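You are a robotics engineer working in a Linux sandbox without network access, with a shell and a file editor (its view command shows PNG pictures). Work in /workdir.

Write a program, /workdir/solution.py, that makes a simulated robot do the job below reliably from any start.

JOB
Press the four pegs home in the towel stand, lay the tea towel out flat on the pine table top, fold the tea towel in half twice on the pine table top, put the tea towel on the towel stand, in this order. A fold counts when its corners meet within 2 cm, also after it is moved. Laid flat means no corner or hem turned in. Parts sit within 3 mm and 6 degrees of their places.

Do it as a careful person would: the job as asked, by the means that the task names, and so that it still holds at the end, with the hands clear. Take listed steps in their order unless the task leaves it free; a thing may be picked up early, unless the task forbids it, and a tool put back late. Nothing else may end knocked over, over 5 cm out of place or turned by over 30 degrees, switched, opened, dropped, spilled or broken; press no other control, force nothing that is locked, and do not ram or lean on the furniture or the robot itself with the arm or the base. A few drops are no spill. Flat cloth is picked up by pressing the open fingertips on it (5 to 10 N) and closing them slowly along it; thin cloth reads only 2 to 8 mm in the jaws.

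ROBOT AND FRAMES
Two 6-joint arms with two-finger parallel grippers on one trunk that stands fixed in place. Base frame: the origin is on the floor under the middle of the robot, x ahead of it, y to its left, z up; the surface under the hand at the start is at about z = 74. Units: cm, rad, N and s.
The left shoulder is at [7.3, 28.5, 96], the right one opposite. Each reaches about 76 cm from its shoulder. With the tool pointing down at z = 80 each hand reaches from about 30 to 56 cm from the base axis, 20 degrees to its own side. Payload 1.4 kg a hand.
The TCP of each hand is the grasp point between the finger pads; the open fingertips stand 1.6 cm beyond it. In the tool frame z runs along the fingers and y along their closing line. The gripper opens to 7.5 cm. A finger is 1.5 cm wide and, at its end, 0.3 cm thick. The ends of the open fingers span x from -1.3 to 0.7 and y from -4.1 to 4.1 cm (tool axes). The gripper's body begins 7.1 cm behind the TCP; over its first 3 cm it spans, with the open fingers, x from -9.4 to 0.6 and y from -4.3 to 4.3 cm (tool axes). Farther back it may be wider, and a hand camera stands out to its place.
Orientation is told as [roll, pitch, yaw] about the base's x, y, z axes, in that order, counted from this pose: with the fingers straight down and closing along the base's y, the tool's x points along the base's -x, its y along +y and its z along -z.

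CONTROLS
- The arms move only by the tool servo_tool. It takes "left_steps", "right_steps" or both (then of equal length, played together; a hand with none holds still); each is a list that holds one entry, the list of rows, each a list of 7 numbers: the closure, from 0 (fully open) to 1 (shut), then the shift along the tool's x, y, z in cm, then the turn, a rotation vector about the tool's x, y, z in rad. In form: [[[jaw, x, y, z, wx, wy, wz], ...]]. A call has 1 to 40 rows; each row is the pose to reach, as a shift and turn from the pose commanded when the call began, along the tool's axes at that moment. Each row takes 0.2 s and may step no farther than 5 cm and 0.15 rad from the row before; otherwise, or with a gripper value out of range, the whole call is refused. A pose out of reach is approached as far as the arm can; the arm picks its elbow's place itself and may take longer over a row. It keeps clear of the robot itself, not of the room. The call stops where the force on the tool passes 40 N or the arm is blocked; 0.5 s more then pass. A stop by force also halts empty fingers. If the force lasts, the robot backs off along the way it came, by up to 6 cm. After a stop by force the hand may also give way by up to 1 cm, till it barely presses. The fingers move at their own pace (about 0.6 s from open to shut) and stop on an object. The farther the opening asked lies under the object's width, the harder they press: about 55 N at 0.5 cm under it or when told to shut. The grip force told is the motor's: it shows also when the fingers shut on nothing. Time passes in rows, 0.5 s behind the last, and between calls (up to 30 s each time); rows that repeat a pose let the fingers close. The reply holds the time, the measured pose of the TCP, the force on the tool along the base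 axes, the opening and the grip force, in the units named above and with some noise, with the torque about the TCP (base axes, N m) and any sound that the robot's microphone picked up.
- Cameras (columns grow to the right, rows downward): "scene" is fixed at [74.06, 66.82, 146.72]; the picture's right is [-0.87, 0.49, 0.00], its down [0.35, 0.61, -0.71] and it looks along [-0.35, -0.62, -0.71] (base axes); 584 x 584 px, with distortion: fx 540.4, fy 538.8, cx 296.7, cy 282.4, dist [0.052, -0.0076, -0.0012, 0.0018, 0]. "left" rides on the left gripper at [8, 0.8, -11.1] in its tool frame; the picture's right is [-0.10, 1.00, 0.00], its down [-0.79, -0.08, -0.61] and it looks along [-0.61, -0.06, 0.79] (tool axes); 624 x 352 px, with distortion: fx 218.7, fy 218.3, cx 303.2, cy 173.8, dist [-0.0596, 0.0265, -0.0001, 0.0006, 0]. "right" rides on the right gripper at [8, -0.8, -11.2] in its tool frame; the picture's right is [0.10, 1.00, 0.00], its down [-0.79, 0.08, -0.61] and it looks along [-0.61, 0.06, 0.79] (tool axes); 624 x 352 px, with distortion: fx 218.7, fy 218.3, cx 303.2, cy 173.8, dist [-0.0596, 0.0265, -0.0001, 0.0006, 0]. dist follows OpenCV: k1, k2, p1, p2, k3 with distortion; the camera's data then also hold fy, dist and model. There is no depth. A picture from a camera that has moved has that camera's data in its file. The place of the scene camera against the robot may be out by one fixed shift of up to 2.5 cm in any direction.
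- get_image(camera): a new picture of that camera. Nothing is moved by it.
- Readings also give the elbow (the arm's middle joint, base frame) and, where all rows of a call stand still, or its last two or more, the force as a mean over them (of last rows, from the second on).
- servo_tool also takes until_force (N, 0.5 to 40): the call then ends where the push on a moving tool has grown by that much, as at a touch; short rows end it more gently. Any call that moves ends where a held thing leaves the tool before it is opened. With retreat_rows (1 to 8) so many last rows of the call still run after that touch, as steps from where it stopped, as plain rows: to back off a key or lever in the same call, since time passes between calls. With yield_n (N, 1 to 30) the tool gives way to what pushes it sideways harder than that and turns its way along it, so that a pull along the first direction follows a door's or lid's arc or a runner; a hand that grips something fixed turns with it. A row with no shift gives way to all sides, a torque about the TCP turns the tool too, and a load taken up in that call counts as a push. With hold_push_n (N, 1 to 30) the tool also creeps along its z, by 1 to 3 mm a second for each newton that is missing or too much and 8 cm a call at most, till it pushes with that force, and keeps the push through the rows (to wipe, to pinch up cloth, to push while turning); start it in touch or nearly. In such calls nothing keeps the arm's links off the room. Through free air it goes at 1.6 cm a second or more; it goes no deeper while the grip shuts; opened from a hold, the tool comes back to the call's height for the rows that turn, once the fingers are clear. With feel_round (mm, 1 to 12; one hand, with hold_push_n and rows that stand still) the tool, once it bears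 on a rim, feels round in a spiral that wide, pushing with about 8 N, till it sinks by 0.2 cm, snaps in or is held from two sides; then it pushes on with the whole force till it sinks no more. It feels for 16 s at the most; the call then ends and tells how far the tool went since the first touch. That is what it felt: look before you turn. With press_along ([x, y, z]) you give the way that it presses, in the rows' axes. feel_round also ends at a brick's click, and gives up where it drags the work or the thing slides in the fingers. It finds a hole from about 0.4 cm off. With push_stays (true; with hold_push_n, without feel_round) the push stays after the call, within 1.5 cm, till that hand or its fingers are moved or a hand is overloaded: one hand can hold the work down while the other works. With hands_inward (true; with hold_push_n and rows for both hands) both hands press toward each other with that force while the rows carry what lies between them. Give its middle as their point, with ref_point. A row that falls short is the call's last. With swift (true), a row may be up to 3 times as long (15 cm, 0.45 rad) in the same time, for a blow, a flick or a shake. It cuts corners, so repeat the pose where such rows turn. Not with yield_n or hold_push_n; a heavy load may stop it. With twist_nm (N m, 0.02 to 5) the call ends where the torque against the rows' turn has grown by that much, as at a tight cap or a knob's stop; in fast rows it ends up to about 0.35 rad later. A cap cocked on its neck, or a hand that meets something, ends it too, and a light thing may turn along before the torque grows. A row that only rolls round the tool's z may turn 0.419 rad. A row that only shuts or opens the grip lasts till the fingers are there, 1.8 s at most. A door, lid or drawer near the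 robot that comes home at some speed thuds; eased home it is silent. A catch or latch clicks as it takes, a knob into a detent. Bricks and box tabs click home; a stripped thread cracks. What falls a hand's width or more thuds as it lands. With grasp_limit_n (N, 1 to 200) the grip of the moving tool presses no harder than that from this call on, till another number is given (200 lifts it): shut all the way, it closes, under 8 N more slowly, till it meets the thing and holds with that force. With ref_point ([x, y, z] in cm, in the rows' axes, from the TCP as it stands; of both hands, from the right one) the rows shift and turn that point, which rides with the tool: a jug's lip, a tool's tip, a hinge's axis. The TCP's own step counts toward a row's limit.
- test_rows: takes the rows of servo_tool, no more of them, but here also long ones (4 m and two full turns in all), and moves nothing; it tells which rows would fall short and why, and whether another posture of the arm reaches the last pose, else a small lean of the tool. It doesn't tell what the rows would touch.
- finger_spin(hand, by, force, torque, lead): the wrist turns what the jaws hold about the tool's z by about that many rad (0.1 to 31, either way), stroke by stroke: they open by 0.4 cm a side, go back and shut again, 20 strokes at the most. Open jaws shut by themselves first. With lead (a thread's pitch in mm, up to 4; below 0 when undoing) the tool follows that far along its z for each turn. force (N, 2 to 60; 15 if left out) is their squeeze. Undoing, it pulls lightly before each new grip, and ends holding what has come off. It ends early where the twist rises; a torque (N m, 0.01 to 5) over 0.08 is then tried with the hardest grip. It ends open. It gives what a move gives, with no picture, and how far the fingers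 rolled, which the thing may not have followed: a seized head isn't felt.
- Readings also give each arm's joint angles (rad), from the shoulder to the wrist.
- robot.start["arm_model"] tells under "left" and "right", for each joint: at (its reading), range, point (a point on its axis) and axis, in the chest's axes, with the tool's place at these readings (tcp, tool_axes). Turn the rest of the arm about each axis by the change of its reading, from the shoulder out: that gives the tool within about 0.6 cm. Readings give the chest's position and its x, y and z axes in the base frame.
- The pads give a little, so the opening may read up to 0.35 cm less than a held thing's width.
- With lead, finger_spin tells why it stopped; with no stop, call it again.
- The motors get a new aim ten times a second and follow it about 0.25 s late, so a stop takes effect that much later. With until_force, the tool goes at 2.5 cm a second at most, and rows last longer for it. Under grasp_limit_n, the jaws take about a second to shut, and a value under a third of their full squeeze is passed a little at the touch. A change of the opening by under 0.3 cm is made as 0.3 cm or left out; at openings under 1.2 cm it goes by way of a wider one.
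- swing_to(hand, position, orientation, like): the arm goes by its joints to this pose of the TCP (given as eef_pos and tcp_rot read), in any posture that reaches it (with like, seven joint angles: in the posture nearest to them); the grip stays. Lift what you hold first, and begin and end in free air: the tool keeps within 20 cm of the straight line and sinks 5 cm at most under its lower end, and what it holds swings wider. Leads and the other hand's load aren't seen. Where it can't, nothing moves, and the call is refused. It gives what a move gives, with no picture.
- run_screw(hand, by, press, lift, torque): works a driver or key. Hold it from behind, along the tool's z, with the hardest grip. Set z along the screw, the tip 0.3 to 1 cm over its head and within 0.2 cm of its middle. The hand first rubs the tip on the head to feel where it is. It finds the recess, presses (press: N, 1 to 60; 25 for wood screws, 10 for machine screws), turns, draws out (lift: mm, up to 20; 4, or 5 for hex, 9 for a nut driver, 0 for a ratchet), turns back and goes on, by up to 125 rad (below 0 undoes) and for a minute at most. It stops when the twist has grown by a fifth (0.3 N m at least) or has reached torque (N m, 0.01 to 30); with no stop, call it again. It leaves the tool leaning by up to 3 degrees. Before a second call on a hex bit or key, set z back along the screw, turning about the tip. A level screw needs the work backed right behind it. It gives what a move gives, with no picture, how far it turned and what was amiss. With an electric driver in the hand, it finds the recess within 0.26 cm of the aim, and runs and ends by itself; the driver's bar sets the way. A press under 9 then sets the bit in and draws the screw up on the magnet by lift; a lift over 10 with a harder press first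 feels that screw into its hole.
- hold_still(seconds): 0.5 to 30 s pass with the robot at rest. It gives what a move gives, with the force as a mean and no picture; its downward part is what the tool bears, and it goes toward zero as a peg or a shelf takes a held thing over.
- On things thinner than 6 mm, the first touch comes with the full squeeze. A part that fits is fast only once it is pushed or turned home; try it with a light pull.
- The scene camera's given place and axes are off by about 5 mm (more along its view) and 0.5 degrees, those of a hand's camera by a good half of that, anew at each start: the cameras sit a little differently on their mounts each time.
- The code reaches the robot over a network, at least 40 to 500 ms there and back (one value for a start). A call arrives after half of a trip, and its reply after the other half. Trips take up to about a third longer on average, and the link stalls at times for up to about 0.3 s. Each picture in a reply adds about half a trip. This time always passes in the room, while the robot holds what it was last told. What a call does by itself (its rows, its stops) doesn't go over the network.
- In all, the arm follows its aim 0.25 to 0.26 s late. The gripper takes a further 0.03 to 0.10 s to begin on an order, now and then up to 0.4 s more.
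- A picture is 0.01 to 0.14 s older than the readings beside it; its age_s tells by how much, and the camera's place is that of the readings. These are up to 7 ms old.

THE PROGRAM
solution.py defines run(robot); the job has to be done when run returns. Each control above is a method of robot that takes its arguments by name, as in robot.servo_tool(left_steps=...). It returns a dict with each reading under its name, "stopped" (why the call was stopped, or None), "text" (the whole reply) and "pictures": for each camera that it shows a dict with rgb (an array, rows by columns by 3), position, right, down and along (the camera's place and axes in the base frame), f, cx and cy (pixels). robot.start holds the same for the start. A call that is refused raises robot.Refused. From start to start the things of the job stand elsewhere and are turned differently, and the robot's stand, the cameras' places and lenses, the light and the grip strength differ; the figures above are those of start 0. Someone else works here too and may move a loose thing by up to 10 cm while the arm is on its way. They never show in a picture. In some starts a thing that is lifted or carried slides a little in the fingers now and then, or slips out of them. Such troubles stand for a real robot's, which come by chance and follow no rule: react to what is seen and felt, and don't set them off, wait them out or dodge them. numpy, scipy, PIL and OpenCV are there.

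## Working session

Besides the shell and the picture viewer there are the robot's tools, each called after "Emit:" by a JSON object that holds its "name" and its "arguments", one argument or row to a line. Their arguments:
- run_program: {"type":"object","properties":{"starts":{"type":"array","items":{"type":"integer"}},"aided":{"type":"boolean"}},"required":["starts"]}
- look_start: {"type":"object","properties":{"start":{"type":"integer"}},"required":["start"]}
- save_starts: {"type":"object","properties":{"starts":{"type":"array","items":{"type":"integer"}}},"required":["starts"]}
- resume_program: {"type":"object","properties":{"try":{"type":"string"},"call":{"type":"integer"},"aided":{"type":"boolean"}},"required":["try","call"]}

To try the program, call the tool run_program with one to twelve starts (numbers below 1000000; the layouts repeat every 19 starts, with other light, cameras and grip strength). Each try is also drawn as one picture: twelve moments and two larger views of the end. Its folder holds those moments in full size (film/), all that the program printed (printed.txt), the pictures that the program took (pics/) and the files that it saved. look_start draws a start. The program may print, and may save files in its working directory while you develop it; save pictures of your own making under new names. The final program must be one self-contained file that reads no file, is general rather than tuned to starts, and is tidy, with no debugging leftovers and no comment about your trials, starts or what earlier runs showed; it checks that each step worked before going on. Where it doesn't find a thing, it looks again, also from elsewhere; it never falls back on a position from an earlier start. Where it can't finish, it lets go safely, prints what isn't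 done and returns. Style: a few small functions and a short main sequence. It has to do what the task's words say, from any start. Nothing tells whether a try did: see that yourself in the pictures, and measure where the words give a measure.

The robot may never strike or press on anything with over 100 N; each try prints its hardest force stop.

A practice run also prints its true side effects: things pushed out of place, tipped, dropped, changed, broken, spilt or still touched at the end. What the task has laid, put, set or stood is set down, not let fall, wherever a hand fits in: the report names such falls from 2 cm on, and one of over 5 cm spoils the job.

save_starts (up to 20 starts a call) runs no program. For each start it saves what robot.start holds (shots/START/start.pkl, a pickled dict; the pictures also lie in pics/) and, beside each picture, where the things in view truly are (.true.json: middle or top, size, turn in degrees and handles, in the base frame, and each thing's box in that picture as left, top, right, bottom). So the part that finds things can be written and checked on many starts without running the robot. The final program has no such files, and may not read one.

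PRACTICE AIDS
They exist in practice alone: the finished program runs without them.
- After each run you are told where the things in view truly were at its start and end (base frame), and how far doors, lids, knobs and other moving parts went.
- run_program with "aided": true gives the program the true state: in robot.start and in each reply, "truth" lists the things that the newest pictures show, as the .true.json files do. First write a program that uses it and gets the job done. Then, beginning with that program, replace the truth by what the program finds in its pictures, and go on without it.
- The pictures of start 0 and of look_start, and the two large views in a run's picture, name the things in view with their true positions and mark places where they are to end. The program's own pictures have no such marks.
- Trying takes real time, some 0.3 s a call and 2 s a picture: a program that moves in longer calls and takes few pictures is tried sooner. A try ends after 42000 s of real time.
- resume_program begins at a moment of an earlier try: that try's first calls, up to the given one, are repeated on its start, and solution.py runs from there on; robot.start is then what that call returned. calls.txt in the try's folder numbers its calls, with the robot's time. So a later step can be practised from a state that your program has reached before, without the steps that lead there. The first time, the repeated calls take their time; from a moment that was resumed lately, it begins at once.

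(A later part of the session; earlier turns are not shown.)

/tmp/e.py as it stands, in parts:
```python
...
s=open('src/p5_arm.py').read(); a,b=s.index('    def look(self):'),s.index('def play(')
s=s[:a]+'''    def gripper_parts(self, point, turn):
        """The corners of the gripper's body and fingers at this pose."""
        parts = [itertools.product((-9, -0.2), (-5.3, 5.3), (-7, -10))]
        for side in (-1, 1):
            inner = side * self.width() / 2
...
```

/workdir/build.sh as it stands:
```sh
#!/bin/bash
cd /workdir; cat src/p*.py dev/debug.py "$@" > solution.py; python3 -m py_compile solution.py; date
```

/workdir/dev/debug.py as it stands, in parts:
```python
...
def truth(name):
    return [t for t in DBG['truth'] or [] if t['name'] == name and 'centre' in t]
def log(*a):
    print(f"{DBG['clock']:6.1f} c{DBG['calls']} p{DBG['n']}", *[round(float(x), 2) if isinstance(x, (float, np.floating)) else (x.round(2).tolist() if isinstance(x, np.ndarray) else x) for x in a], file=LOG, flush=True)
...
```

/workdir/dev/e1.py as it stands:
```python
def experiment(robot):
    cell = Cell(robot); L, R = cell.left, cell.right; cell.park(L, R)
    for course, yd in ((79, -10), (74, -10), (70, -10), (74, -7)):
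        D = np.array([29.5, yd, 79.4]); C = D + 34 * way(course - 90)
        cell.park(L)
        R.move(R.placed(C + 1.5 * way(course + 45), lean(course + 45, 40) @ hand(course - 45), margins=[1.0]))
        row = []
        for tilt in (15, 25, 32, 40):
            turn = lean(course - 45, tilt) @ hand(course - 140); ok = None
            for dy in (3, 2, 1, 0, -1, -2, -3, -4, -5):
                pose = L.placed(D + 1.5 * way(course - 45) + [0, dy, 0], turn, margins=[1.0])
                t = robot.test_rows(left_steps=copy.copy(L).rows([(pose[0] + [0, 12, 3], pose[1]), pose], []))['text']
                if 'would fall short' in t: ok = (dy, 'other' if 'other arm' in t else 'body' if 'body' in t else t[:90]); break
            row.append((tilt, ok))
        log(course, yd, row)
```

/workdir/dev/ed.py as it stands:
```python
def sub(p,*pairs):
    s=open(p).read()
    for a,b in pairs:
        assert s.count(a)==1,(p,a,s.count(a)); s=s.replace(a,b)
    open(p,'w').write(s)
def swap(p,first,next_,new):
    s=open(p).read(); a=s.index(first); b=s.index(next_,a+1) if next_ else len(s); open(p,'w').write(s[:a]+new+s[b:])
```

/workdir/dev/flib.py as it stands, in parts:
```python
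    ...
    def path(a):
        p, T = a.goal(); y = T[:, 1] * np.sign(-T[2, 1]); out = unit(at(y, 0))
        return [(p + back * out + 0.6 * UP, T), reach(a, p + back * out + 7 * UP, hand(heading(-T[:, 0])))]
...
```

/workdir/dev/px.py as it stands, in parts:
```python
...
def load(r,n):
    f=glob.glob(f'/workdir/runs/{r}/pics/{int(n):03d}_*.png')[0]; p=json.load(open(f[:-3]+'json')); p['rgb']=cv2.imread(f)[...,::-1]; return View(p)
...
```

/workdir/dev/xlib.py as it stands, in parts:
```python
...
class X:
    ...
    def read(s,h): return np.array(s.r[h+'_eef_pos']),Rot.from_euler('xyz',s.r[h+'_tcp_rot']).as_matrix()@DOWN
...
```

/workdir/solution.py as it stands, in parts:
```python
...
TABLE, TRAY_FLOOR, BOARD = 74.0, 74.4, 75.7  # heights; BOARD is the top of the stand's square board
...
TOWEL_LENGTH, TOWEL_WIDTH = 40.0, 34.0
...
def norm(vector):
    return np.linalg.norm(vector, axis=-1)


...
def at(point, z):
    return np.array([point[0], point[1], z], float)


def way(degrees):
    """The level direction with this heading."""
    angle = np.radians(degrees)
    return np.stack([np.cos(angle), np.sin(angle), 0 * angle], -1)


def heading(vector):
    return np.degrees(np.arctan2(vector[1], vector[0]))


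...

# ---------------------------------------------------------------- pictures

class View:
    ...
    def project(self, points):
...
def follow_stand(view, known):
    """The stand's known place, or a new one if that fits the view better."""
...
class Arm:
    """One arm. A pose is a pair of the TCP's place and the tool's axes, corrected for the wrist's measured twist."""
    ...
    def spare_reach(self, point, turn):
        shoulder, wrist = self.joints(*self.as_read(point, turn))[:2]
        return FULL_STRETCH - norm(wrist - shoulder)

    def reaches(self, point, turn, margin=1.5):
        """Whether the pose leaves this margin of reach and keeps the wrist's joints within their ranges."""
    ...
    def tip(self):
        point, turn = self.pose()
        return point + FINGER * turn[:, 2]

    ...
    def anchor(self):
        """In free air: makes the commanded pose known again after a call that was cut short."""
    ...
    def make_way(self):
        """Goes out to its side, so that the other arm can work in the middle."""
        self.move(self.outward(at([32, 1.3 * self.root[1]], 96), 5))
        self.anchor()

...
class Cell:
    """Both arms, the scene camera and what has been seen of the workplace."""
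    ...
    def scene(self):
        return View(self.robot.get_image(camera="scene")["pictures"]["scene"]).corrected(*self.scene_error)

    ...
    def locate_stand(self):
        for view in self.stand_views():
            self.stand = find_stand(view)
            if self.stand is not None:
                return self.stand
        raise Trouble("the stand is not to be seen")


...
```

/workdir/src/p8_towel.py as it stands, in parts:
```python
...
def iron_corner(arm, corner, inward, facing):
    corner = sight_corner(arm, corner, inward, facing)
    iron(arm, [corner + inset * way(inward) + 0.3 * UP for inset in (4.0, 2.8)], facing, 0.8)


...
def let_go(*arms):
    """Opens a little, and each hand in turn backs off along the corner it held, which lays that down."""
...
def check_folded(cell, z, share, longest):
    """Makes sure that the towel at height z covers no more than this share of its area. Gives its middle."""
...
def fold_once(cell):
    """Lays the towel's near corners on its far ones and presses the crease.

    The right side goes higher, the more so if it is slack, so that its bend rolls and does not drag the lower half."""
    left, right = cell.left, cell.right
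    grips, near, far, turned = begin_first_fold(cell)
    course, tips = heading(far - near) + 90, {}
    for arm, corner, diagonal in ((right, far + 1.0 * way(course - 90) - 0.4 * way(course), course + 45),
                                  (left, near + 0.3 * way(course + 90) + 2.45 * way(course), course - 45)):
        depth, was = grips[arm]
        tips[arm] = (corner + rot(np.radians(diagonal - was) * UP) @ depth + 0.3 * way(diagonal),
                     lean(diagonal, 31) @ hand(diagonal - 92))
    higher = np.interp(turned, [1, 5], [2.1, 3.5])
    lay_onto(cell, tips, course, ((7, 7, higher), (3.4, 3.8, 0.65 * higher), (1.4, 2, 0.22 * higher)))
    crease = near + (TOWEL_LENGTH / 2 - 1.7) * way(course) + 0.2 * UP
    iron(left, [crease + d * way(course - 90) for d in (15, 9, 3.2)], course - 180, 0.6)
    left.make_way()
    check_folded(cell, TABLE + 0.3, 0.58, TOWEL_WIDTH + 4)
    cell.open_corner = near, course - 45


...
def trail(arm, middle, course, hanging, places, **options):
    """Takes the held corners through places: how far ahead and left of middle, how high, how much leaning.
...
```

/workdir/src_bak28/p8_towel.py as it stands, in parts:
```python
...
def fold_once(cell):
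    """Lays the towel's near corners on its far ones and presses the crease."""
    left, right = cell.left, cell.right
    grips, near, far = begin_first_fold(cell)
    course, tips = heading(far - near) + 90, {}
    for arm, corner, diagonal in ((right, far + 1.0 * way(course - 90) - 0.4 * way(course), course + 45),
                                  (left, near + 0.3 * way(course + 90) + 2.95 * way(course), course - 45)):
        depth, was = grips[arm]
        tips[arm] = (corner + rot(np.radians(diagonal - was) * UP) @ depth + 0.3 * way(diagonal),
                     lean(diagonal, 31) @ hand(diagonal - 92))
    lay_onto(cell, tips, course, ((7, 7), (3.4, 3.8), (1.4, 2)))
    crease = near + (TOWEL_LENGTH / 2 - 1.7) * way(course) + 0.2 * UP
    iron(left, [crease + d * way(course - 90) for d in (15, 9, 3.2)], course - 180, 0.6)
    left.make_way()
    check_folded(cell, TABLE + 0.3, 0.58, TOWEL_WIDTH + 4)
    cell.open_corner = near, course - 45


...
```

View /workdir/view/a.png

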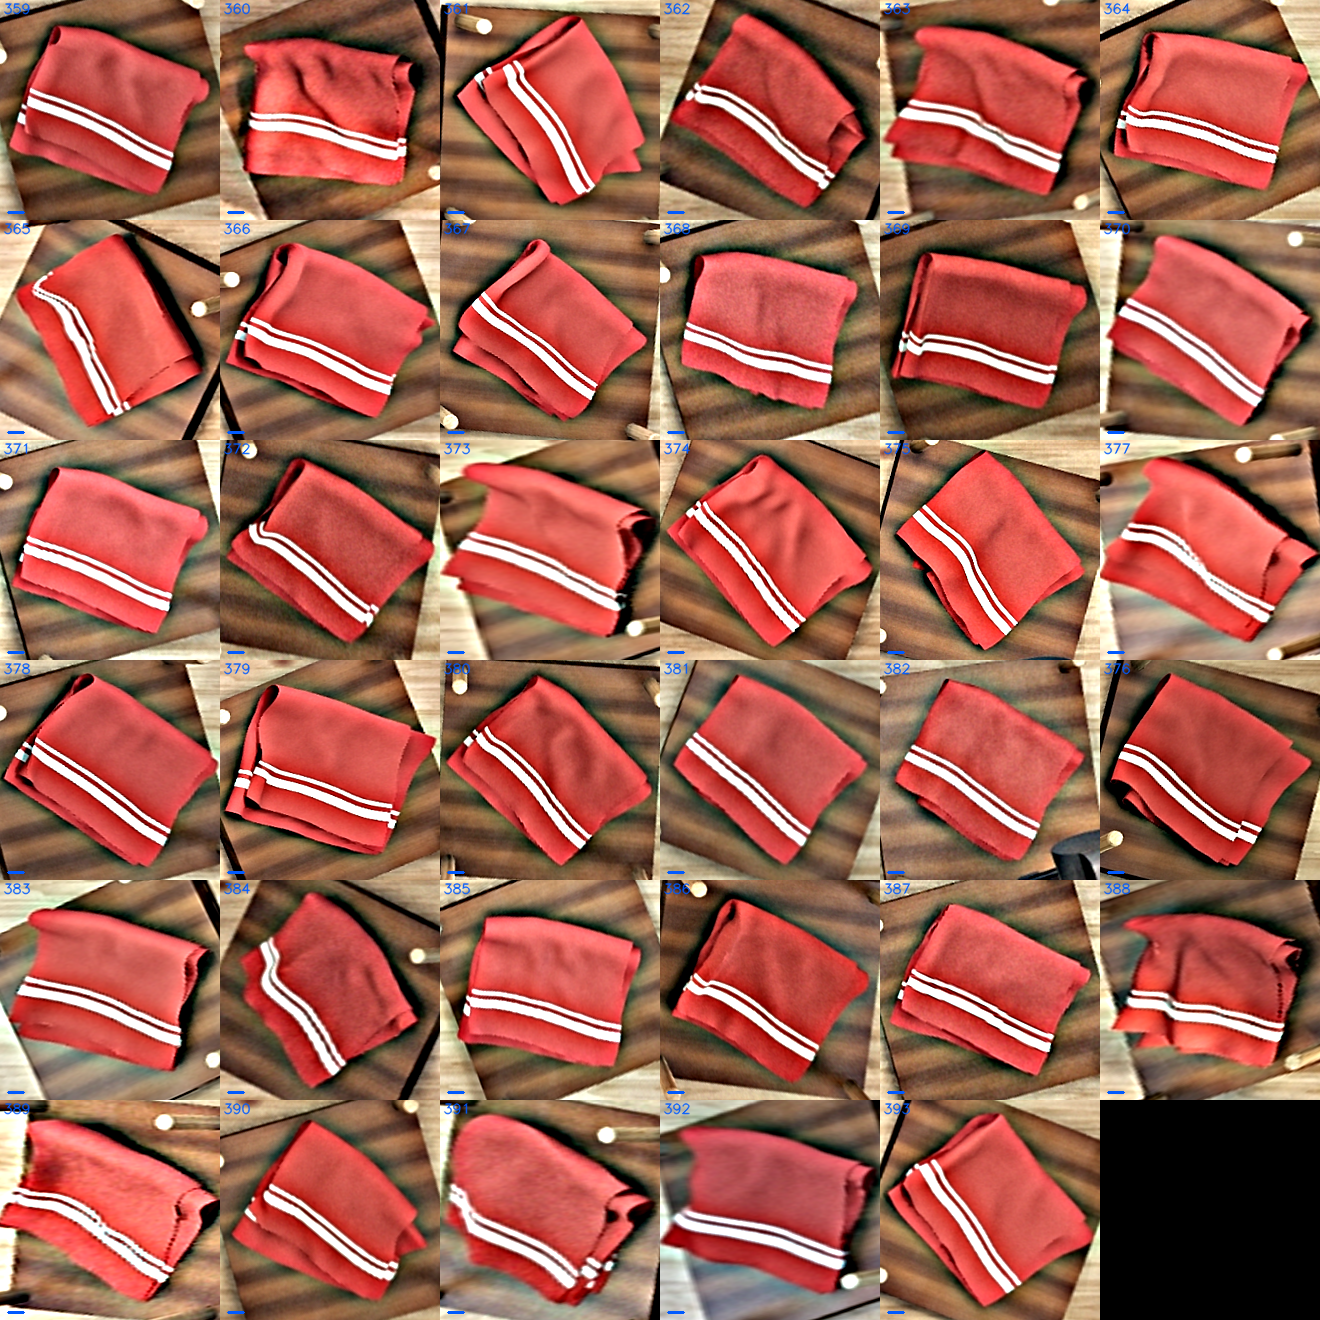

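```bash
cd /workdir; python3 - <<'EOF'
exec(open('dev/ed.py').read())
sub('src/p8_towel.py',('np.interp(turned, [1, 5], [2.1, 3.5])','np.interp(turned, [1, 5], [2.0, 3.3])'),('2.45 * way(course)','2.95 * way(course)'))
EOF
cat > dev/x_m.py <<'EOF'

END = [(-8.6, 0, 1.2, 40)]
CUR = [(13.5, 0, 27, 20), (14, 2.8, 22, 20), (13, 5.5, 16, 15), (11, 5.5, 10, 15), (4.5, 3, 4.5, 25), (-4, 0.5, 2.8, 35)]
SLACK = [(13, 2, 27, 20), (13, 7, 22, 20), (10.5, 12, 16, 15), (8, 12, 10, 15), (2, 8, 4.5, 25), (-4.5, 3, 2.8, 35)]
TAUT = [(13, 1, 27, 20), (12.5, 6, 24, 25), (8, 10.5, 20, 20), (2, 8.5, 14, 20), (-3.5, 4.2, 8, 25), (-6.8, 1.4, 3.5, 35)]
MID = [(13.5, 1, 27, 20), (13.5, 5, 23, 20), (11, 9, 18, 15), (6, 8.5, 12, 15), (0, 5, 6, 25), (-5, 1.8, 3, 35)]
upright = lambda P: [(*p[:3], f) for p, f in zip(P, (0, 0, -5, -5, 15, 30))]
VARS = [('cur', None, -22, CUR), ('curL', 80, -22, CUR), ('slack', 64, -10, SLACK), ('taut', 64, -15, TAUT), ('mid', 68, -15, MID), ('mid45', 68, -45, MID),
        ('midUp', 68, -15, upright(MID)), ('slackUp30', 64, -30, upright(SLACK))]
def put_on_stand(cell):
    arm, (corner, diagonal), stand = cell.left, cell.open_corner, cell.locate_stand()
    inward = min(diagonal, 15); T = {}; size = 200
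    def own(): return np.array(truth('tea towel')[0]['own_corners'])
    with contextlib.suppress(Exception): log('fold2 own', own())
    grip_at_edge(arm, (cell.spot, 0), corner, diagonal, inward, -90, 4)
    trail(arm, arm.tip(), inward, inward, ((2, 0, 3, 35), (6, 0, 10, 20), (12, 0, 30, 20)), step=2.5)
    stand = follow_stand(cell.scene(), stand)
    outward = heading(at(stand, 0) - 8 * way(0) - arm.root)
    def shot(name, course, half=14.5):
        v = cell.scene(); m = at(stand, BOARD + 0.6) + 1.0 * way(course); s = np.linspace(half, -half, size)
        px = v.project(m + s[:, None, None] * way(course - 40) + s[None, :, None] * way(course + 50)).astype(np.float32); im = cv2.remap(v.rgb, px[..., 0], px[..., 1], cv2.INTER_CUBIC)
        im = np.clip(im + 1.5 * (im - cv2.GaussianBlur(im, (0, 0), size / 25)), 0, 255).astype(np.uint8)
        cv2.line(im, (8, size - 8), (8 + int(size / half), size - 8), (0, 90, 255), 2); cv2.putText(im, f'{name} {len(T)}', (3, 12), 0, 0.45, (0, 255, 255), 1, cv2.LINE_AA); T[name] = im
        cv2.imwrite('lay.png', np.hstack([T.get(n[0], im * 0) for n in VARS])[..., ::-1])
        with contextlib.suppress(Exception): t = truth('tea towel')[0]; log('lay', name, course, t['top_z'], t['lies_open'], t['centre'], t['corners'], own())
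    k = int(abs(arm.twist[0]) * 1e5) % len(VARS); order = VARS[k:] + VARS[:k]
    for name, dc, veer, P in order:
        course = np.clip(stand[2], outward - 8, outward + 45) if dc is None else stand[2] + dc
        middle = at(stand, BOARD) - 2.4 * way(course + 90)
        over = partial(trail, arm, middle, course, max(course + veer, outward - 15))
        try:
            over(((10, 0, 31, P[0][3]), P[0]), step=2.5, rest=4); over(P[1:] + END, step=2); shot(name, course)
        except Trouble as t: log(name, 'failed', t); arm.anchor()
        if name != order[-1][0]: trail(arm, middle, course, course, [(-6, 0, 4, 35), (-2, 0, 11, 20), (5, 0, 31, 20)], step=2.5)
    let_go(arm)
    iron_corner(arm, middle - 11.5 * way(course), course, course - 90)
    arm.make_way()
    log('off', norm((check_folded(cell, BOARD + 0.6, 0.34, TOWEL_LENGTH / 2 + 5) - stand)[:2]))
EOF
./build.sh dev/x_m.py; mkdir -p /tmp/t1; cd /tmp/t1; cat > t.py <<'EOF'
import pickle,numpy as np
src=open('/workdir/solution.py').read(); exec(src)
class R:
    class Refused(Exception): pass
    start=pickle.load(open('/workdir/shots/395/start.pkl','rb'))
    def get_image(s,camera): return dict(pictures=s.start['pictures'])
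    def servo_tool(s,**k):
        r=np.array(k['left_steps'][0]); assert len(r)<=40; return dict(s.start,stopped=None)
    def hold_still(s,**k): return s.start
cell=Cell(R()); cell.open_corner=(np.array([30,-7,74.]),31); cell.spot=np.array([29.5,-7.5,74])
grip_at_edge=lambda *a:None; iron_corner=lambda *a:None; check_folded=lambda *a:np.zeros(3)
_m=Arm.move
def mv(self,*P,**o):
    print([(round(self.spare_reach(*p),1),int(self.reaches(*p)),int(np.degrees(np.arccos(-p[1][2,2])))) for p in P].__repr__().replace('np.float64','')); _m(self,*P,**o)
Arm.move=mv
put_on_stand(cell); print(cell.stand)
EOF
python3 t.py
```

```text
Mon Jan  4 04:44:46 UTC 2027
[((20.2), 1, 35), ((15.7), 1, 20), ((3.9), 1, 22)]
[((2.6), 1, 39), ((2.9), 1, 41)]
[((3.1), 1, 37), ((3.3), 1, 30), ((2.7), 1, 20), ((11.8), 1, 24), ((24.5), 1, 35), ((31.0), 1, 40)]
[((26.2), 1, 35), ((13.8), 1, 20), ((3.3), 1, 33)]
[((2.9), 1, 44), ((2.7), 1, 43)]
[((2.5), 1, 33), ((2.9), 1, 22), ((2.8), 1, 15), ((7.0), 1, 24), ((9.0), 1, 35), ((9.1), 1, 39)]
[((8.1), 1, 34), ((3.0), 1, 20), ((3.1), 1, 45)]
[((3.0), 1, 47), ((2.7), 1, 43)]
[((2.6), 1, 31), ((3.0), 1, 16), ((6.4), 1, 15), ((13.4), 1, 24), ((16.5), 1, 34), ((16.5), 1, 39)]
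[((14.2), 1, 34), ((6.4), 1, 20), ((2.6), 1, 41)]
[((2.8), 1, 45), ((2.9), 1, 43)]
[((3.3), 1, 34), ((4.2), 1, 20), ((10.4), 1, 20), ((14.9), 1, 24), ((16.6), 1, 35), ((16.5), 1, 39)]
[((14.2), 1, 34), ((6.4), 1, 20), ((2.6), 1, 41)]
[((2.6), 1, 45), ((3.3), 1, 45)]
[((3.3), 1, 35), ((3.0), 1, 20), ((6.3), 1, 15), ((12.5), 1, 24), ((14.6), 1, 35), ((14.7), 1, 39)]
[((12.7), 1, 34), ((5.5), 1, 20), ((2.9), 1, 43)]
[((3.0), 1, 39), ((2.7), 1, 37)]
[((3.1), 1, 29), ((2.6), 1, 15), ((8.7), 1, 15), ((15.0), 1, 24), ((15.6), 1, 34), ((14.7), 1, 39)]
[((12.7), 1, 34), ((5.5), 1, 20), ((2.9), 1, 43)]
[((2.5), 1, 44), ((3.2), 1, 44)]
[((2.8), 1, 34), ((3.3), 1, 21), ((3.2), 1, 7), ((9.1), 1, 15), ((13.4), 1, 30), ((14.7), 1, 39)]
[((12.7), 1, 34), ((5.5), 1, 20), ((2.9), 1, 43)]
[((2.8), 1, 42), ((3.2), 1, 39)]
[((2.8), 1, 27), ((3.0), 1, 13), ((2.9), 1, 3), ((10.5), 1, 15), ((15.7), 1, 29), ((16.5), 1, 39)]
[((7.2), 1, 20), ((6.4), 1, 8)]
[((14.6), 1, 4)]
[((14.6), 1, 4)]
[ 52.25  41.13 -13.78]
```

Emit:
{"name": "run_program", "arguments": {
  "starts": [395,397,399,400,404,384,388,391,390,376,389,398],
  "aided": true
}}

```text
start 395: the program ran to its end; ended at 1034 s after 629 calls; force stops 0; side effects: none; picture: runs/187_start395/film.png
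truly, at the start (base frame, cm): towel stand middle [51.7, 41.1, 74.8], turned -104.0 degrees; pine peg middle [36.8, -19.1, 77.4], turned -89.0 degrees; pine peg middle [36.9, -24.3, 77.4], turned -89.0 degrees; pine peg middle [36.9, -29.5, 77.4], turned -89.0 degrees; pine peg middle [37.0, -34.7, 77.4], turned -89.0 degrees; tea towel middle [58.4, -30.1, 75.2], its own corners [[44.1, -16.2, 74.1], [46.0, -40.5, 74.1], [71.2, -42.8, 74.1], [70.9, -19.5, 74.1]], 48% lying open; pine table top top [69.5, 40.0, 74.0], turned -90.0 degrees; towel stand top [51.7, 41.1, 75.7], turned -104.0 degrees; peg tray middle [36.9, -26.9, 74.6], turned -89.0 degrees
truly, at the end (base frame, cm): towel stand middle [51.5, 41.1, 74.8], turned -104.0 degrees; pine peg middle [60.4, 26.3, 77.5], turned -27.0 degrees; pine peg middle [66.4, 50.0, 77.5], turned 1.0 degrees; pine peg middle [42.7, 55.9, 77.5], turned 20.0 degrees; pine peg middle [36.7, 32.2, 77.5], turned 6.0 degrees; tea towel middle [51.6, 42.0, 76.4], its own corners [[46.9, 31.6, 76.3], [47.4, 31.5, 75.8], [47.8, 30.0, 75.8], [46.8, 30.8, 76.1]], 26% lying open; pine table top top [69.5, 40.0, 74.0], turned -90.0 degrees; towel stand top [51.5, 41.1, 75.7], turned -104.0 degrees; peg tray middle [36.9, -26.9, 74.6], turned -89.0 degrees
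real s 2333

start 397: the program ran to its end; ended at 971 s after 576 calls; force stops 0; side effects: none; picture: runs/187_start397/film.png
truly, at the start (base frame, cm): towel stand middle [49.2, 34.2, 74.8], turned -74.0 degrees; pine peg middle [37.0, -23.4, 77.4], turned -89.0 degrees; pine peg middle [37.1, -28.6, 77.4], turned -89.0 degrees; pine peg middle [37.1, -33.8, 77.4], turned -89.0 degrees; pine peg middle [37.2, -39.0, 77.4], turned -89.0 degrees; tea towel middle [58.4, -30.1, 75.2], its own corners [[44.1, -16.2, 74.1], [46.0, -40.5, 74.1], [71.2, -42.8, 74.1], [70.9, -19.5, 74.1]], 48% lying open; pine table top top [69.5, 40.0, 74.0], turned -90.0 degrees; towel stand top [49.2, 34.2, 75.7], turned -74.0 degrees; peg tray middle [37.1, -31.2, 74.6], turned -89.0 degrees
truly, at the end (base frame, cm): towel stand middle [49.0, 34.2, 74.8], turned -74.0 degrees; pine peg middle [57.4, 49.3, 77.5], turned 2.0 degrees; pine peg middle [33.9, 42.6, 77.5], turned 10.0 degrees; pine peg middle [64.1, 25.8, 77.5], turned 2.0 degrees; pine peg middle [40.6, 19.1, 77.5], turned -9.0 degrees; tea towel middle [47.7, 33.8, 76.6], its own corners [[49.7, 22.1, 76.5], [50.6, 22.5, 76.0], [49.0, 22.5, 75.9], [49.1, 22.9, 76.2]], 26% lying open; pine table top top [69.5, 40.0, 74.0], turned -90.0 degrees; towel stand top [49.0, 34.2, 75.7], turned -74.0 degrees; peg tray middle [37.1, -31.2, 74.6], turned -89.0 degrees
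real s 2131

start 399: the program ran to its end; ended at 921 s after 582 calls; force stops 0; side effects: none; picture: runs/187_start399/film.png
truly, at the start (base frame, cm): towel stand middle [47.8, 27.0, 74.8], turned -93.0 degrees; pine peg middle [35.9, -19.9, 77.4], turned -88.0 degrees; pine peg middle [36.2, -25.0, 77.4], turned -88.0 degrees; pine peg middle [36.4, -30.2, 77.4], turned -88.0 degrees; pine peg middle [36.6, -35.4, 77.4], turned -88.0 degrees; tea towel middle [58.4, -30.1, 75.2], its own corners [[44.1, -16.2, 74.1], [46.0, -40.5, 74.1], [71.2, -42.8, 74.1], [70.9, -19.5, 74.1]], 48% lying open; pine table top top [69.5, 40.0, 74.0], turned -90.0 degrees; towel stand top [47.8, 27.0, 75.7], turned -93.0 degrees; peg tray middle [36.3, -27.6, 74.6], turned -88.0 degrees
truly, at the end (base frame, cm): towel stand middle [47.6, 27.1, 74.8], turned -94.0 degrees; pine peg middle [59.0, 14.1, 77.5], turned -39.0 degrees; pine peg middle [60.6, 38.5, 77.5], turned -6.0 degrees; pine peg middle [36.2, 40.1, 77.5], turned 11.0 degrees; pine peg middle [34.6, 15.7, 77.5], turned -17.0 degrees; tea towel middle [48.2, 28.4, 76.3], its own corners [[49.1, 16.3, 76.3], [48.3, 15.8, 75.8], [47.8, 15.9, 75.9], [48.8, 16.6, 76.1]], 28% lying open; pine table top top [69.5, 40.0, 74.0], turned -90.0 degrees; towel stand top [47.6, 27.1, 75.7], turned -94.0 degrees; peg tray middle [36.3, -27.6, 74.6], turned -88.0 degrees
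real s 2085

start 400: the program ran to its end; ended at 998 s after 583 calls; force stops 0; side effects: none; picture: runs/187_start400/film.png
truly, at the start (base frame, cm): towel stand middle [51.6, 34.0, 74.8], turned -111.0 degrees; pine peg middle [37.6, -23.8, 77.4], turned -94.0 degrees; pine peg middle [37.2, -29.0, 77.4], turned -94.0 degrees; pine peg middle [36.9, -34.2, 77.4], turned -94.0 degrees; pine peg middle [36.5, -39.4, 77.4], turned -94.0 degrees; tea towel middle [58.4, -30.1, 75.2], its own corners [[44.1, -16.2, 74.1], [46.0, -40.5, 74.1], [71.2, -42.8, 74.1], [70.9, -19.5, 74.1]], 48% lying open; pine table top top [69.5, 40.0, 74.0], turned -90.0 degrees; towel stand top [51.6, 34.0, 75.7], turned -111.0 degrees; peg tray middle [37.1, -31.6, 74.6], turned -94.0 degrees
truly, at the end (base frame, cm): towel stand middle [51.3, 34.0, 74.8], turned -111.0 degrees; pine peg middle [44.1, 49.7, 77.5], turned 7.0 degrees; pine peg middle [67.0, 41.1, 77.5], turned -7.0 degrees; pine peg middle [35.6, 26.8, 77.5], turned -2.0 degrees; pine peg middle [58.5, 18.3, 77.5], turned -3.0 degrees; tea towel middle [51.9, 34.6, 76.5], its own corners [[39.6, 32.4, 76.6], [41.8, 32.8, 75.8], [40.3, 33.3, 76.0], [39.8, 32.2, 76.4]], 25% lying open; pine table top top [69.5, 40.0, 74.0], turned -90.0 degrees; towel stand top [51.3, 34.0, 75.7], turned -111.0 degrees; peg tray middle [37.0, -31.7, 74.6], turned -94.0 degrees
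real s 2246

start 404: the program ran to its end; ended at 967 s after 566 calls; force stops 0; side effects: none; picture: runs/187_start404/film.png
truly, at the start (base frame, cm): towel stand middle [49.5, 34.2, 74.8], turned -69.0 degrees; pine peg middle [38.3, -23.5, 77.4], turned -93.0 degrees; pine peg middle [38.0, -28.7, 77.4], turned -93.0 degrees; pine peg middle [37.7, -33.9, 77.4], turned -93.0 degrees; pine peg middle [37.4, -39.1, 77.4], turned -93.0 degrees; tea towel middle [58.4, -30.1, 75.2], its own corners [[44.1, -16.2, 74.1], [46.0, -40.5, 74.1], [71.2, -42.8, 74.1], [70.9, -19.5, 74.1]], 48% lying open; pine table top top [69.5, 40.0, 74.0], turned -90.0 degrees; towel stand top [49.5, 34.2, 75.7], turned -69.0 degrees; peg tray middle [37.8, -31.3, 74.6], turned -93.0 degrees
truly, at the end (base frame, cm): towel stand middle [49.4, 34.2, 74.8], turned -69.0 degrees; pine peg middle [33.6, 41.1, 77.5], turned 3.0 degrees; pine peg middle [56.4, 50.0, 77.5], turned 4.0 degrees; pine peg middle [65.2, 27.2, 77.5], turned 2.0 degrees; pine peg middle [42.4, 18.4, 77.6], turned -9.0 degrees; tea towel middle [47.0, 33.3, 76.4], its own corners [[51.4, 22.0, 76.2], [51.5, 22.1, 75.8], [51.0, 22.3, 76.0], [50.5, 22.4, 76.1]], 26% lying open; pine table top top [69.5, 40.0, 74.0], turned -90.0 degrees; towel stand top [49.4, 34.2, 75.7], turned -69.0 degrees; peg tray middle [37.8, -31.3, 74.6], turned -93.0 degrees
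real s 2137

start 384: the program ran to its end; ended at 1035 s after 590 calls; force stops 0; side effects: none; picture: runs/187_start384/film.png
truly, at the start (base frame, cm): towel stand middle [52.1, 24.2, 74.8], turned -116.0 degrees; pine peg middle [36.4, -20.9, 77.4], turned -86.0 degrees; pine peg middle [36.8, -26.1, 77.4], turned -86.0 degrees; pine peg middle [37.2, -31.3, 77.4], turned -86.0 degrees; pine peg middle [37.5, -36.5, 77.4], turned -86.0 degrees; tea towel middle [58.4, -30.1, 75.2], its own corners [[44.1, -16.2, 74.1], [46.0, -40.5, 74.1], [71.2, -42.8, 74.1], [70.9, -19.5, 74.1]], 48% lying open; pine table top top [69.5, 40.0, 74.0], turned -90.0 degrees; towel stand top [52.1, 24.2, 75.7], turned -116.0 degrees; peg tray middle [37.0, -28.7, 74.6], turned -86.0 degrees
truly, at the end (base frame, cm): towel stand middle [52.1, 24.2, 74.8], turned -116.0 degrees; pine peg middle [68.4, 29.8, 77.5], turned -19.0 degrees; pine peg middle [46.5, 40.5, 77.5], turned 2.0 degrees; pine peg middle [35.8, 18.6, 77.5], turned -23.0 degrees; pine peg middle [57.7, 7.8, 77.5], turned -16.0 degrees; tea towel middle [50.4, 25.0, 76.5], its own corners [[44.2, 15.0, 76.2], [44.5, 14.9, 75.8], [44.3, 15.1, 75.9], [43.9, 15.7, 76.2]], 24% lying open; pine table top top [69.5, 40.0, 74.0], turned -90.0 degrees; towel stand top [52.1, 24.2, 75.7], turned -116.0 degrees; peg tray middle [37.0, -28.7, 74.6], turned -86.0 degrees
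real s 2353

start 388: the program ran to its end; ended at 958 s after 582 calls; force stops 0; side effects: none; picture: runs/187_start388/film.png
truly, at the start (base frame, cm): towel stand middle [50.2, 30.3, 74.8], turned -72.0 degrees; pine peg middle [37.4, -20.1, 77.4], turned -91.0 degrees; pine peg middle [37.3, -25.3, 77.4], turned -91.0 degrees; pine peg middle [37.3, -30.5, 77.4], turned -91.0 degrees; pine peg middle [37.2, -35.7, 77.4], turned -91.0 degrees; tea towel middle [58.4, -30.1, 75.2], its own corners [[44.1, -16.2, 74.1], [46.0, -40.5, 74.1], [71.2, -42.8, 74.1], [70.9, -19.5, 74.1]], 48% lying open; pine table top top [69.5, 40.0, 74.0], turned -90.0 degrees; towel stand top [50.2, 30.3, 75.7], turned -72.0 degrees; peg tray middle [37.3, -27.9, 74.6], turned -91.0 degrees
truly, at the end (base frame, cm): towel stand middle [50.1, 30.2, 74.8], turned -72.0 degrees; pine peg middle [65.5, 22.3, 77.5], turned -32.0 degrees; pine peg middle [58.0, 45.5, 77.5], turned 2.0 degrees; pine peg middle [34.8, 38.1, 77.5], turned 4.0 degrees; pine peg middle [42.2, 14.9, 77.5], turned -20.0 degrees; tea towel middle [48.3, 28.3, 76.5], its own corners [[51.7, 17.0, 76.4], [52.0, 19.1, 75.8], [51.2, 17.2, 75.9], [51.9, 17.3, 76.1]], 26% lying open; pine table top top [69.5, 40.0, 74.0], turned -90.0 degrees; towel stand top [50.1, 30.2, 75.7], turned -72.0 degrees; peg tray middle [37.3, -27.9, 74.6], turned -91.0 degrees
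real s 2230

start 391: the program ran to its end; ended at 910 s after 601 calls; force stops 0; side effects: none; picture: runs/187_start391/film.png
truly, at the start (base frame, cm): towel stand middle [51.5, 37.4, 74.8], turned -100.0 degrees; pine peg middle [36.8, -21.0, 77.4], turned -94.0 degrees; pine peg middle [36.4, -26.2, 77.4], turned -94.0 degrees; pine peg middle [36.1, -31.4, 77.4], turned -94.0 degrees; pine peg middle [35.8, -36.5, 77.4], turned -94.0 degrees; tea towel middle [58.4, -30.1, 75.2], its own corners [[44.1, -16.2, 74.1], [46.0, -40.5, 74.1], [71.2, -42.8, 74.1], [70.9, -19.5, 74.1]], 48% lying open; pine table top top [69.5, 40.0, 74.0], turned -90.0 degrees; towel stand top [51.5, 37.4, 75.7], turned -100.0 degrees; peg tray middle [36.3, -28.8, 74.6], turned -94.0 degrees
truly, at the end (base frame, cm): towel stand middle [51.5, 37.4, 74.8], turned -101.0 degrees; pine peg middle [61.2, 23.1, 77.5], turned -27.0 degrees; pine peg middle [65.7, 47.1, 77.5], turned -4.0 degrees; pine peg middle [41.7, 51.6, 77.5], turned 19.0 degrees; pine peg middle [37.2, 27.6, 77.5], turned -1.0 degrees; tea towel middle [51.0, 38.3, 76.5], its own corners [[47.5, 26.8, 76.1], [48.9, 26.6, 75.8], [47.5, 26.9, 75.9], [48.6, 26.8, 76.0]], 26% lying open; pine table top top [69.5, 40.0, 74.0], turned -90.0 degrees; towel stand top [51.5, 37.4, 75.7], turned -101.0 degrees; peg tray middle [36.3, -28.8, 74.6], turned -94.0 degrees
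real s 2066

start 390: the program ran to its end; ended at 685 s after 488 calls; force stops 0; side effects: none; picture: runs/187_start390/film.png
truly, at the start (base frame, cm): towel stand middle [51.4, 29.5, 74.8], turned -75.0 degrees; pine peg middle [36.8, -19.6, 77.4], turned -87.0 degrees; pine peg middle [37.1, -24.8, 77.4], turned -87.0 degrees; pine peg middle [37.3, -30.0, 77.4], turned -87.0 degrees; pine peg middle [37.6, -35.2, 77.4], turned -87.0 degrees; tea towel middle [58.4, -30.1, 75.2], its own corners [[44.1, -16.2, 74.1], [46.0, -40.5, 74.1], [71.2, -42.8, 74.1], [70.9, -19.5, 74.1]], 48% lying open; pine table top top [69.5, 40.0, 74.0], turned -90.0 degrees; towel stand top [51.4, 29.5, 75.7], turned -75.0 degrees; peg tray middle [37.2, -27.4, 74.6], turned -87.0 degrees
truly, at the end (base frame, cm): towel stand middle [50.0, 29.2, 74.8], turned -76.0 degrees; pine peg middle [35.2, 38.2, 77.5], turned -10.0 degrees; pine peg middle [58.9, 44.0, 77.5], turned -2.0 degrees; pine peg middle [64.7, 20.3, 77.5], turned -11.0 degrees; pine peg middle [41.0, 14.4, 77.6], turned -16.0 degrees; tea towel middle [46.2, -2.8, 74.3], its own corners [[28.5, -5.3, 74.4], [56.8, -17.7, 74.5], [57.8, -18.3, 74.1], [27.5, -4.5, 73.4]], 52% lying open; pine table top top [69.5, 40.0, 74.0], turned -90.0 degrees; towel stand top [50.0, 29.2, 75.7], turned -76.0 degrees; peg tray middle [37.2, -27.5, 74.6], turned -87.0 degrees
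Stopped because the towel could not be pinched up. Not done: fold it in half again; put it on the stand.
real s 1421

start 376: the program ran to its end; ended at 957 s after 614 calls; force stops 0; side effects: none; picture: runs/187_start376/film.png
truly, at the start (base frame, cm): towel stand middle [51.7, 41.1, 74.8], turned -104.0 degrees; pine peg middle [36.8, -19.1, 77.4], turned -89.0 degrees; pine peg middle [36.9, -24.3, 77.4], turned -89.0 degrees; pine peg middle [36.9, -29.5, 77.4], turned -89.0 degrees; pine peg middle [37.0, -34.7, 77.4], turned -89.0 degrees; tea towel middle [58.4, -30.1, 75.2], its own corners [[44.1, -16.2, 74.1], [46.0, -40.5, 74.1], [71.2, -42.8, 74.1], [70.9, -19.5, 74.1]], 48% lying open; pine table top top [69.5, 40.0, 74.0], turned -90.0 degrees; towel stand top [51.7, 41.1, 75.7], turned -104.0 degrees; peg tray middle [36.9, -26.9, 74.6], turned -89.0 degrees
truly, at the end (base frame, cm): towel stand middle [51.7, 41.1, 74.8], turned -104.0 degrees; pine peg middle [60.6, 26.3, 77.5], turned -30.0 degrees; pine peg middle [66.6, 50.0, 77.5], turned 1.0 degrees; pine peg middle [42.9, 55.9, 77.5], turned 23.0 degrees; pine peg middle [36.9, 32.3, 77.5], turned 5.0 degrees; tea towel middle [50.0, 41.8, 76.3], its own corners [[45.4, 31.2, 76.2], [47.1, 30.3, 75.9], [46.9, 30.4, 76.1], [45.4, 31.6, 76.1]], 26% lying open; pine table top top [69.5, 40.0, 74.0], turned -90.0 degrees; towel stand top [51.7, 41.1, 75.7], turned -104.0 degrees; peg tray middle [36.9, -26.9, 74.6], turned -89.0 degrees
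real s 2128

start 389: the program ran to its end; ended at 982 s after 583 calls; force stops 0; side effects: none; picture: runs/187_start389/film.png
truly, at the start (base frame, cm): towel stand middle [50.0, 35.6, 74.8], turned -95.0 degrees; pine peg middle [37.8, -24.1, 77.4], turned -89.0 degrees; pine peg middle [37.9, -29.3, 77.4], turned -89.0 degrees; pine peg middle [38.0, -34.5, 77.4], turned -89.0 degrees; pine peg middle [38.1, -39.7, 77.4], turned -89.0 degrees; tea towel middle [58.4, -30.1, 75.2], its own corners [[44.1, -16.2, 74.1], [46.0, -40.5, 74.1], [71.2, -42.8, 74.1], [70.9, -19.5, 74.1]], 48% lying open; pine table top top [69.5, 40.0, 74.0], turned -90.0 degrees; towel stand top [50.0, 35.6, 75.7], turned -95.0 degrees; peg tray middle [37.9, -31.9, 74.6], turned -89.0 degrees
truly, at the end (base frame, cm): towel stand middle [49.9, 35.6, 74.8], turned -95.0 degrees; pine peg middle [63.2, 46.7, 77.5], turned -1.0 degrees; pine peg middle [38.9, 48.9, 77.5], turned 21.0 degrees; pine peg middle [61.0, 22.3, 77.5], turned -6.0 degrees; pine peg middle [36.6, 24.6, 77.5], turned 1.0 degrees; tea towel middle [48.1, 36.0, 76.4], its own corners [[48.1, 24.1, 76.3], [47.7, 23.7, 75.8], [47.0, 23.9, 75.9], [48.3, 24.2, 76.1]], 28% lying open; pine table top top [69.5, 40.0, 74.0], turned -90.0 degrees; towel stand top [49.9, 35.6, 75.7], turned -95.0 degrees; peg tray middle [37.9, -31.9, 74.6], turned -89.0 degrees
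real s 2183

start 398: the program ran to its end; ended at 912 s after 599 calls; force stops 0; side effects: none; picture: runs/187_start398/film.png
truly, at the start (base frame, cm): towel stand middle [51.1, 36.0, 74.8], turned -68.0 degrees; pine peg middle [37.5, -20.9, 77.4], turned -89.0 degrees; pine peg middle [37.6, -26.1, 77.4], turned -89.0 degrees; pine peg middle [37.7, -31.3, 77.4], turned -89.0 degrees; pine peg middle [37.8, -36.5, 77.4], turned -89.0 degrees; tea towel middle [58.4, -30.1, 75.2], its own corners [[44.1, -16.2, 74.1], [46.0, -40.5, 74.1], [71.2, -42.8, 74.1], [70.9, -19.5, 74.1]], 48% lying open; pine table top top [69.5, 40.0, 74.0], turned -90.0 degrees; towel stand top [51.1, 36.0, 75.7], turned -68.0 degrees; peg tray middle [37.7, -28.7, 74.6], turned -89.0 degrees
truly, at the end (base frame, cm): towel stand middle [51.1, 36.0, 74.8], turned -68.0 degrees; pine peg middle [35.1, 42.6, 77.5], turned 3.0 degrees; pine peg middle [57.7, 51.9, 77.5], turned 9.0 degrees; pine peg middle [67.0, 29.3, 77.5], turned -5.0 degrees; pine peg middle [44.4, 20.0, 77.5], turned -8.0 degrees; tea towel middle [50.2, 36.1, 76.6], its own corners [[54.4, 25.5, 76.3], [53.9, 25.9, 75.8], [54.8, 24.9, 75.8], [55.2, 25.1, 76.0]], 27% lying open; pine table top top [69.5, 40.0, 74.0], turned -90.0 degrees; towel stand top [51.1, 36.0, 75.7], turned -68.0 degrees; peg tray middle [37.7, -28.7, 74.6], turned -89.0 degrees
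real s 2099
```

```bash
cd /workdir; cp view/final_184.py solution.py; R=$(ls -d runs/*_start398 | tail -1 | cut -c6-8); echo $R; python3 - $R <<'EOF'
import cv2,glob,sys,numpy as np,os
D=[d for d in sorted(glob.glob(f'/workdir/runs/{sys.argv[1]}_start*')) if os.path.exists(d+'/lay.png')]; I=[]
for d in D:
    im=cv2.imread(d+'/lay.png'); cv2.putText(im,d[-3:],(160,195),0,0.5,(255,255,0),1,cv2.LINE_AA); I.append(im)
cv2.imwrite('/workdir/view/a.png',np.vstack(I[:6])); cv2.imwrite('/workdir/view/b.png',np.vstack(I[6:]))
EOF
grep -h "failed\|Error" runs/${R}_start*/log.txt | cut -c1-200
```

```text
187
```

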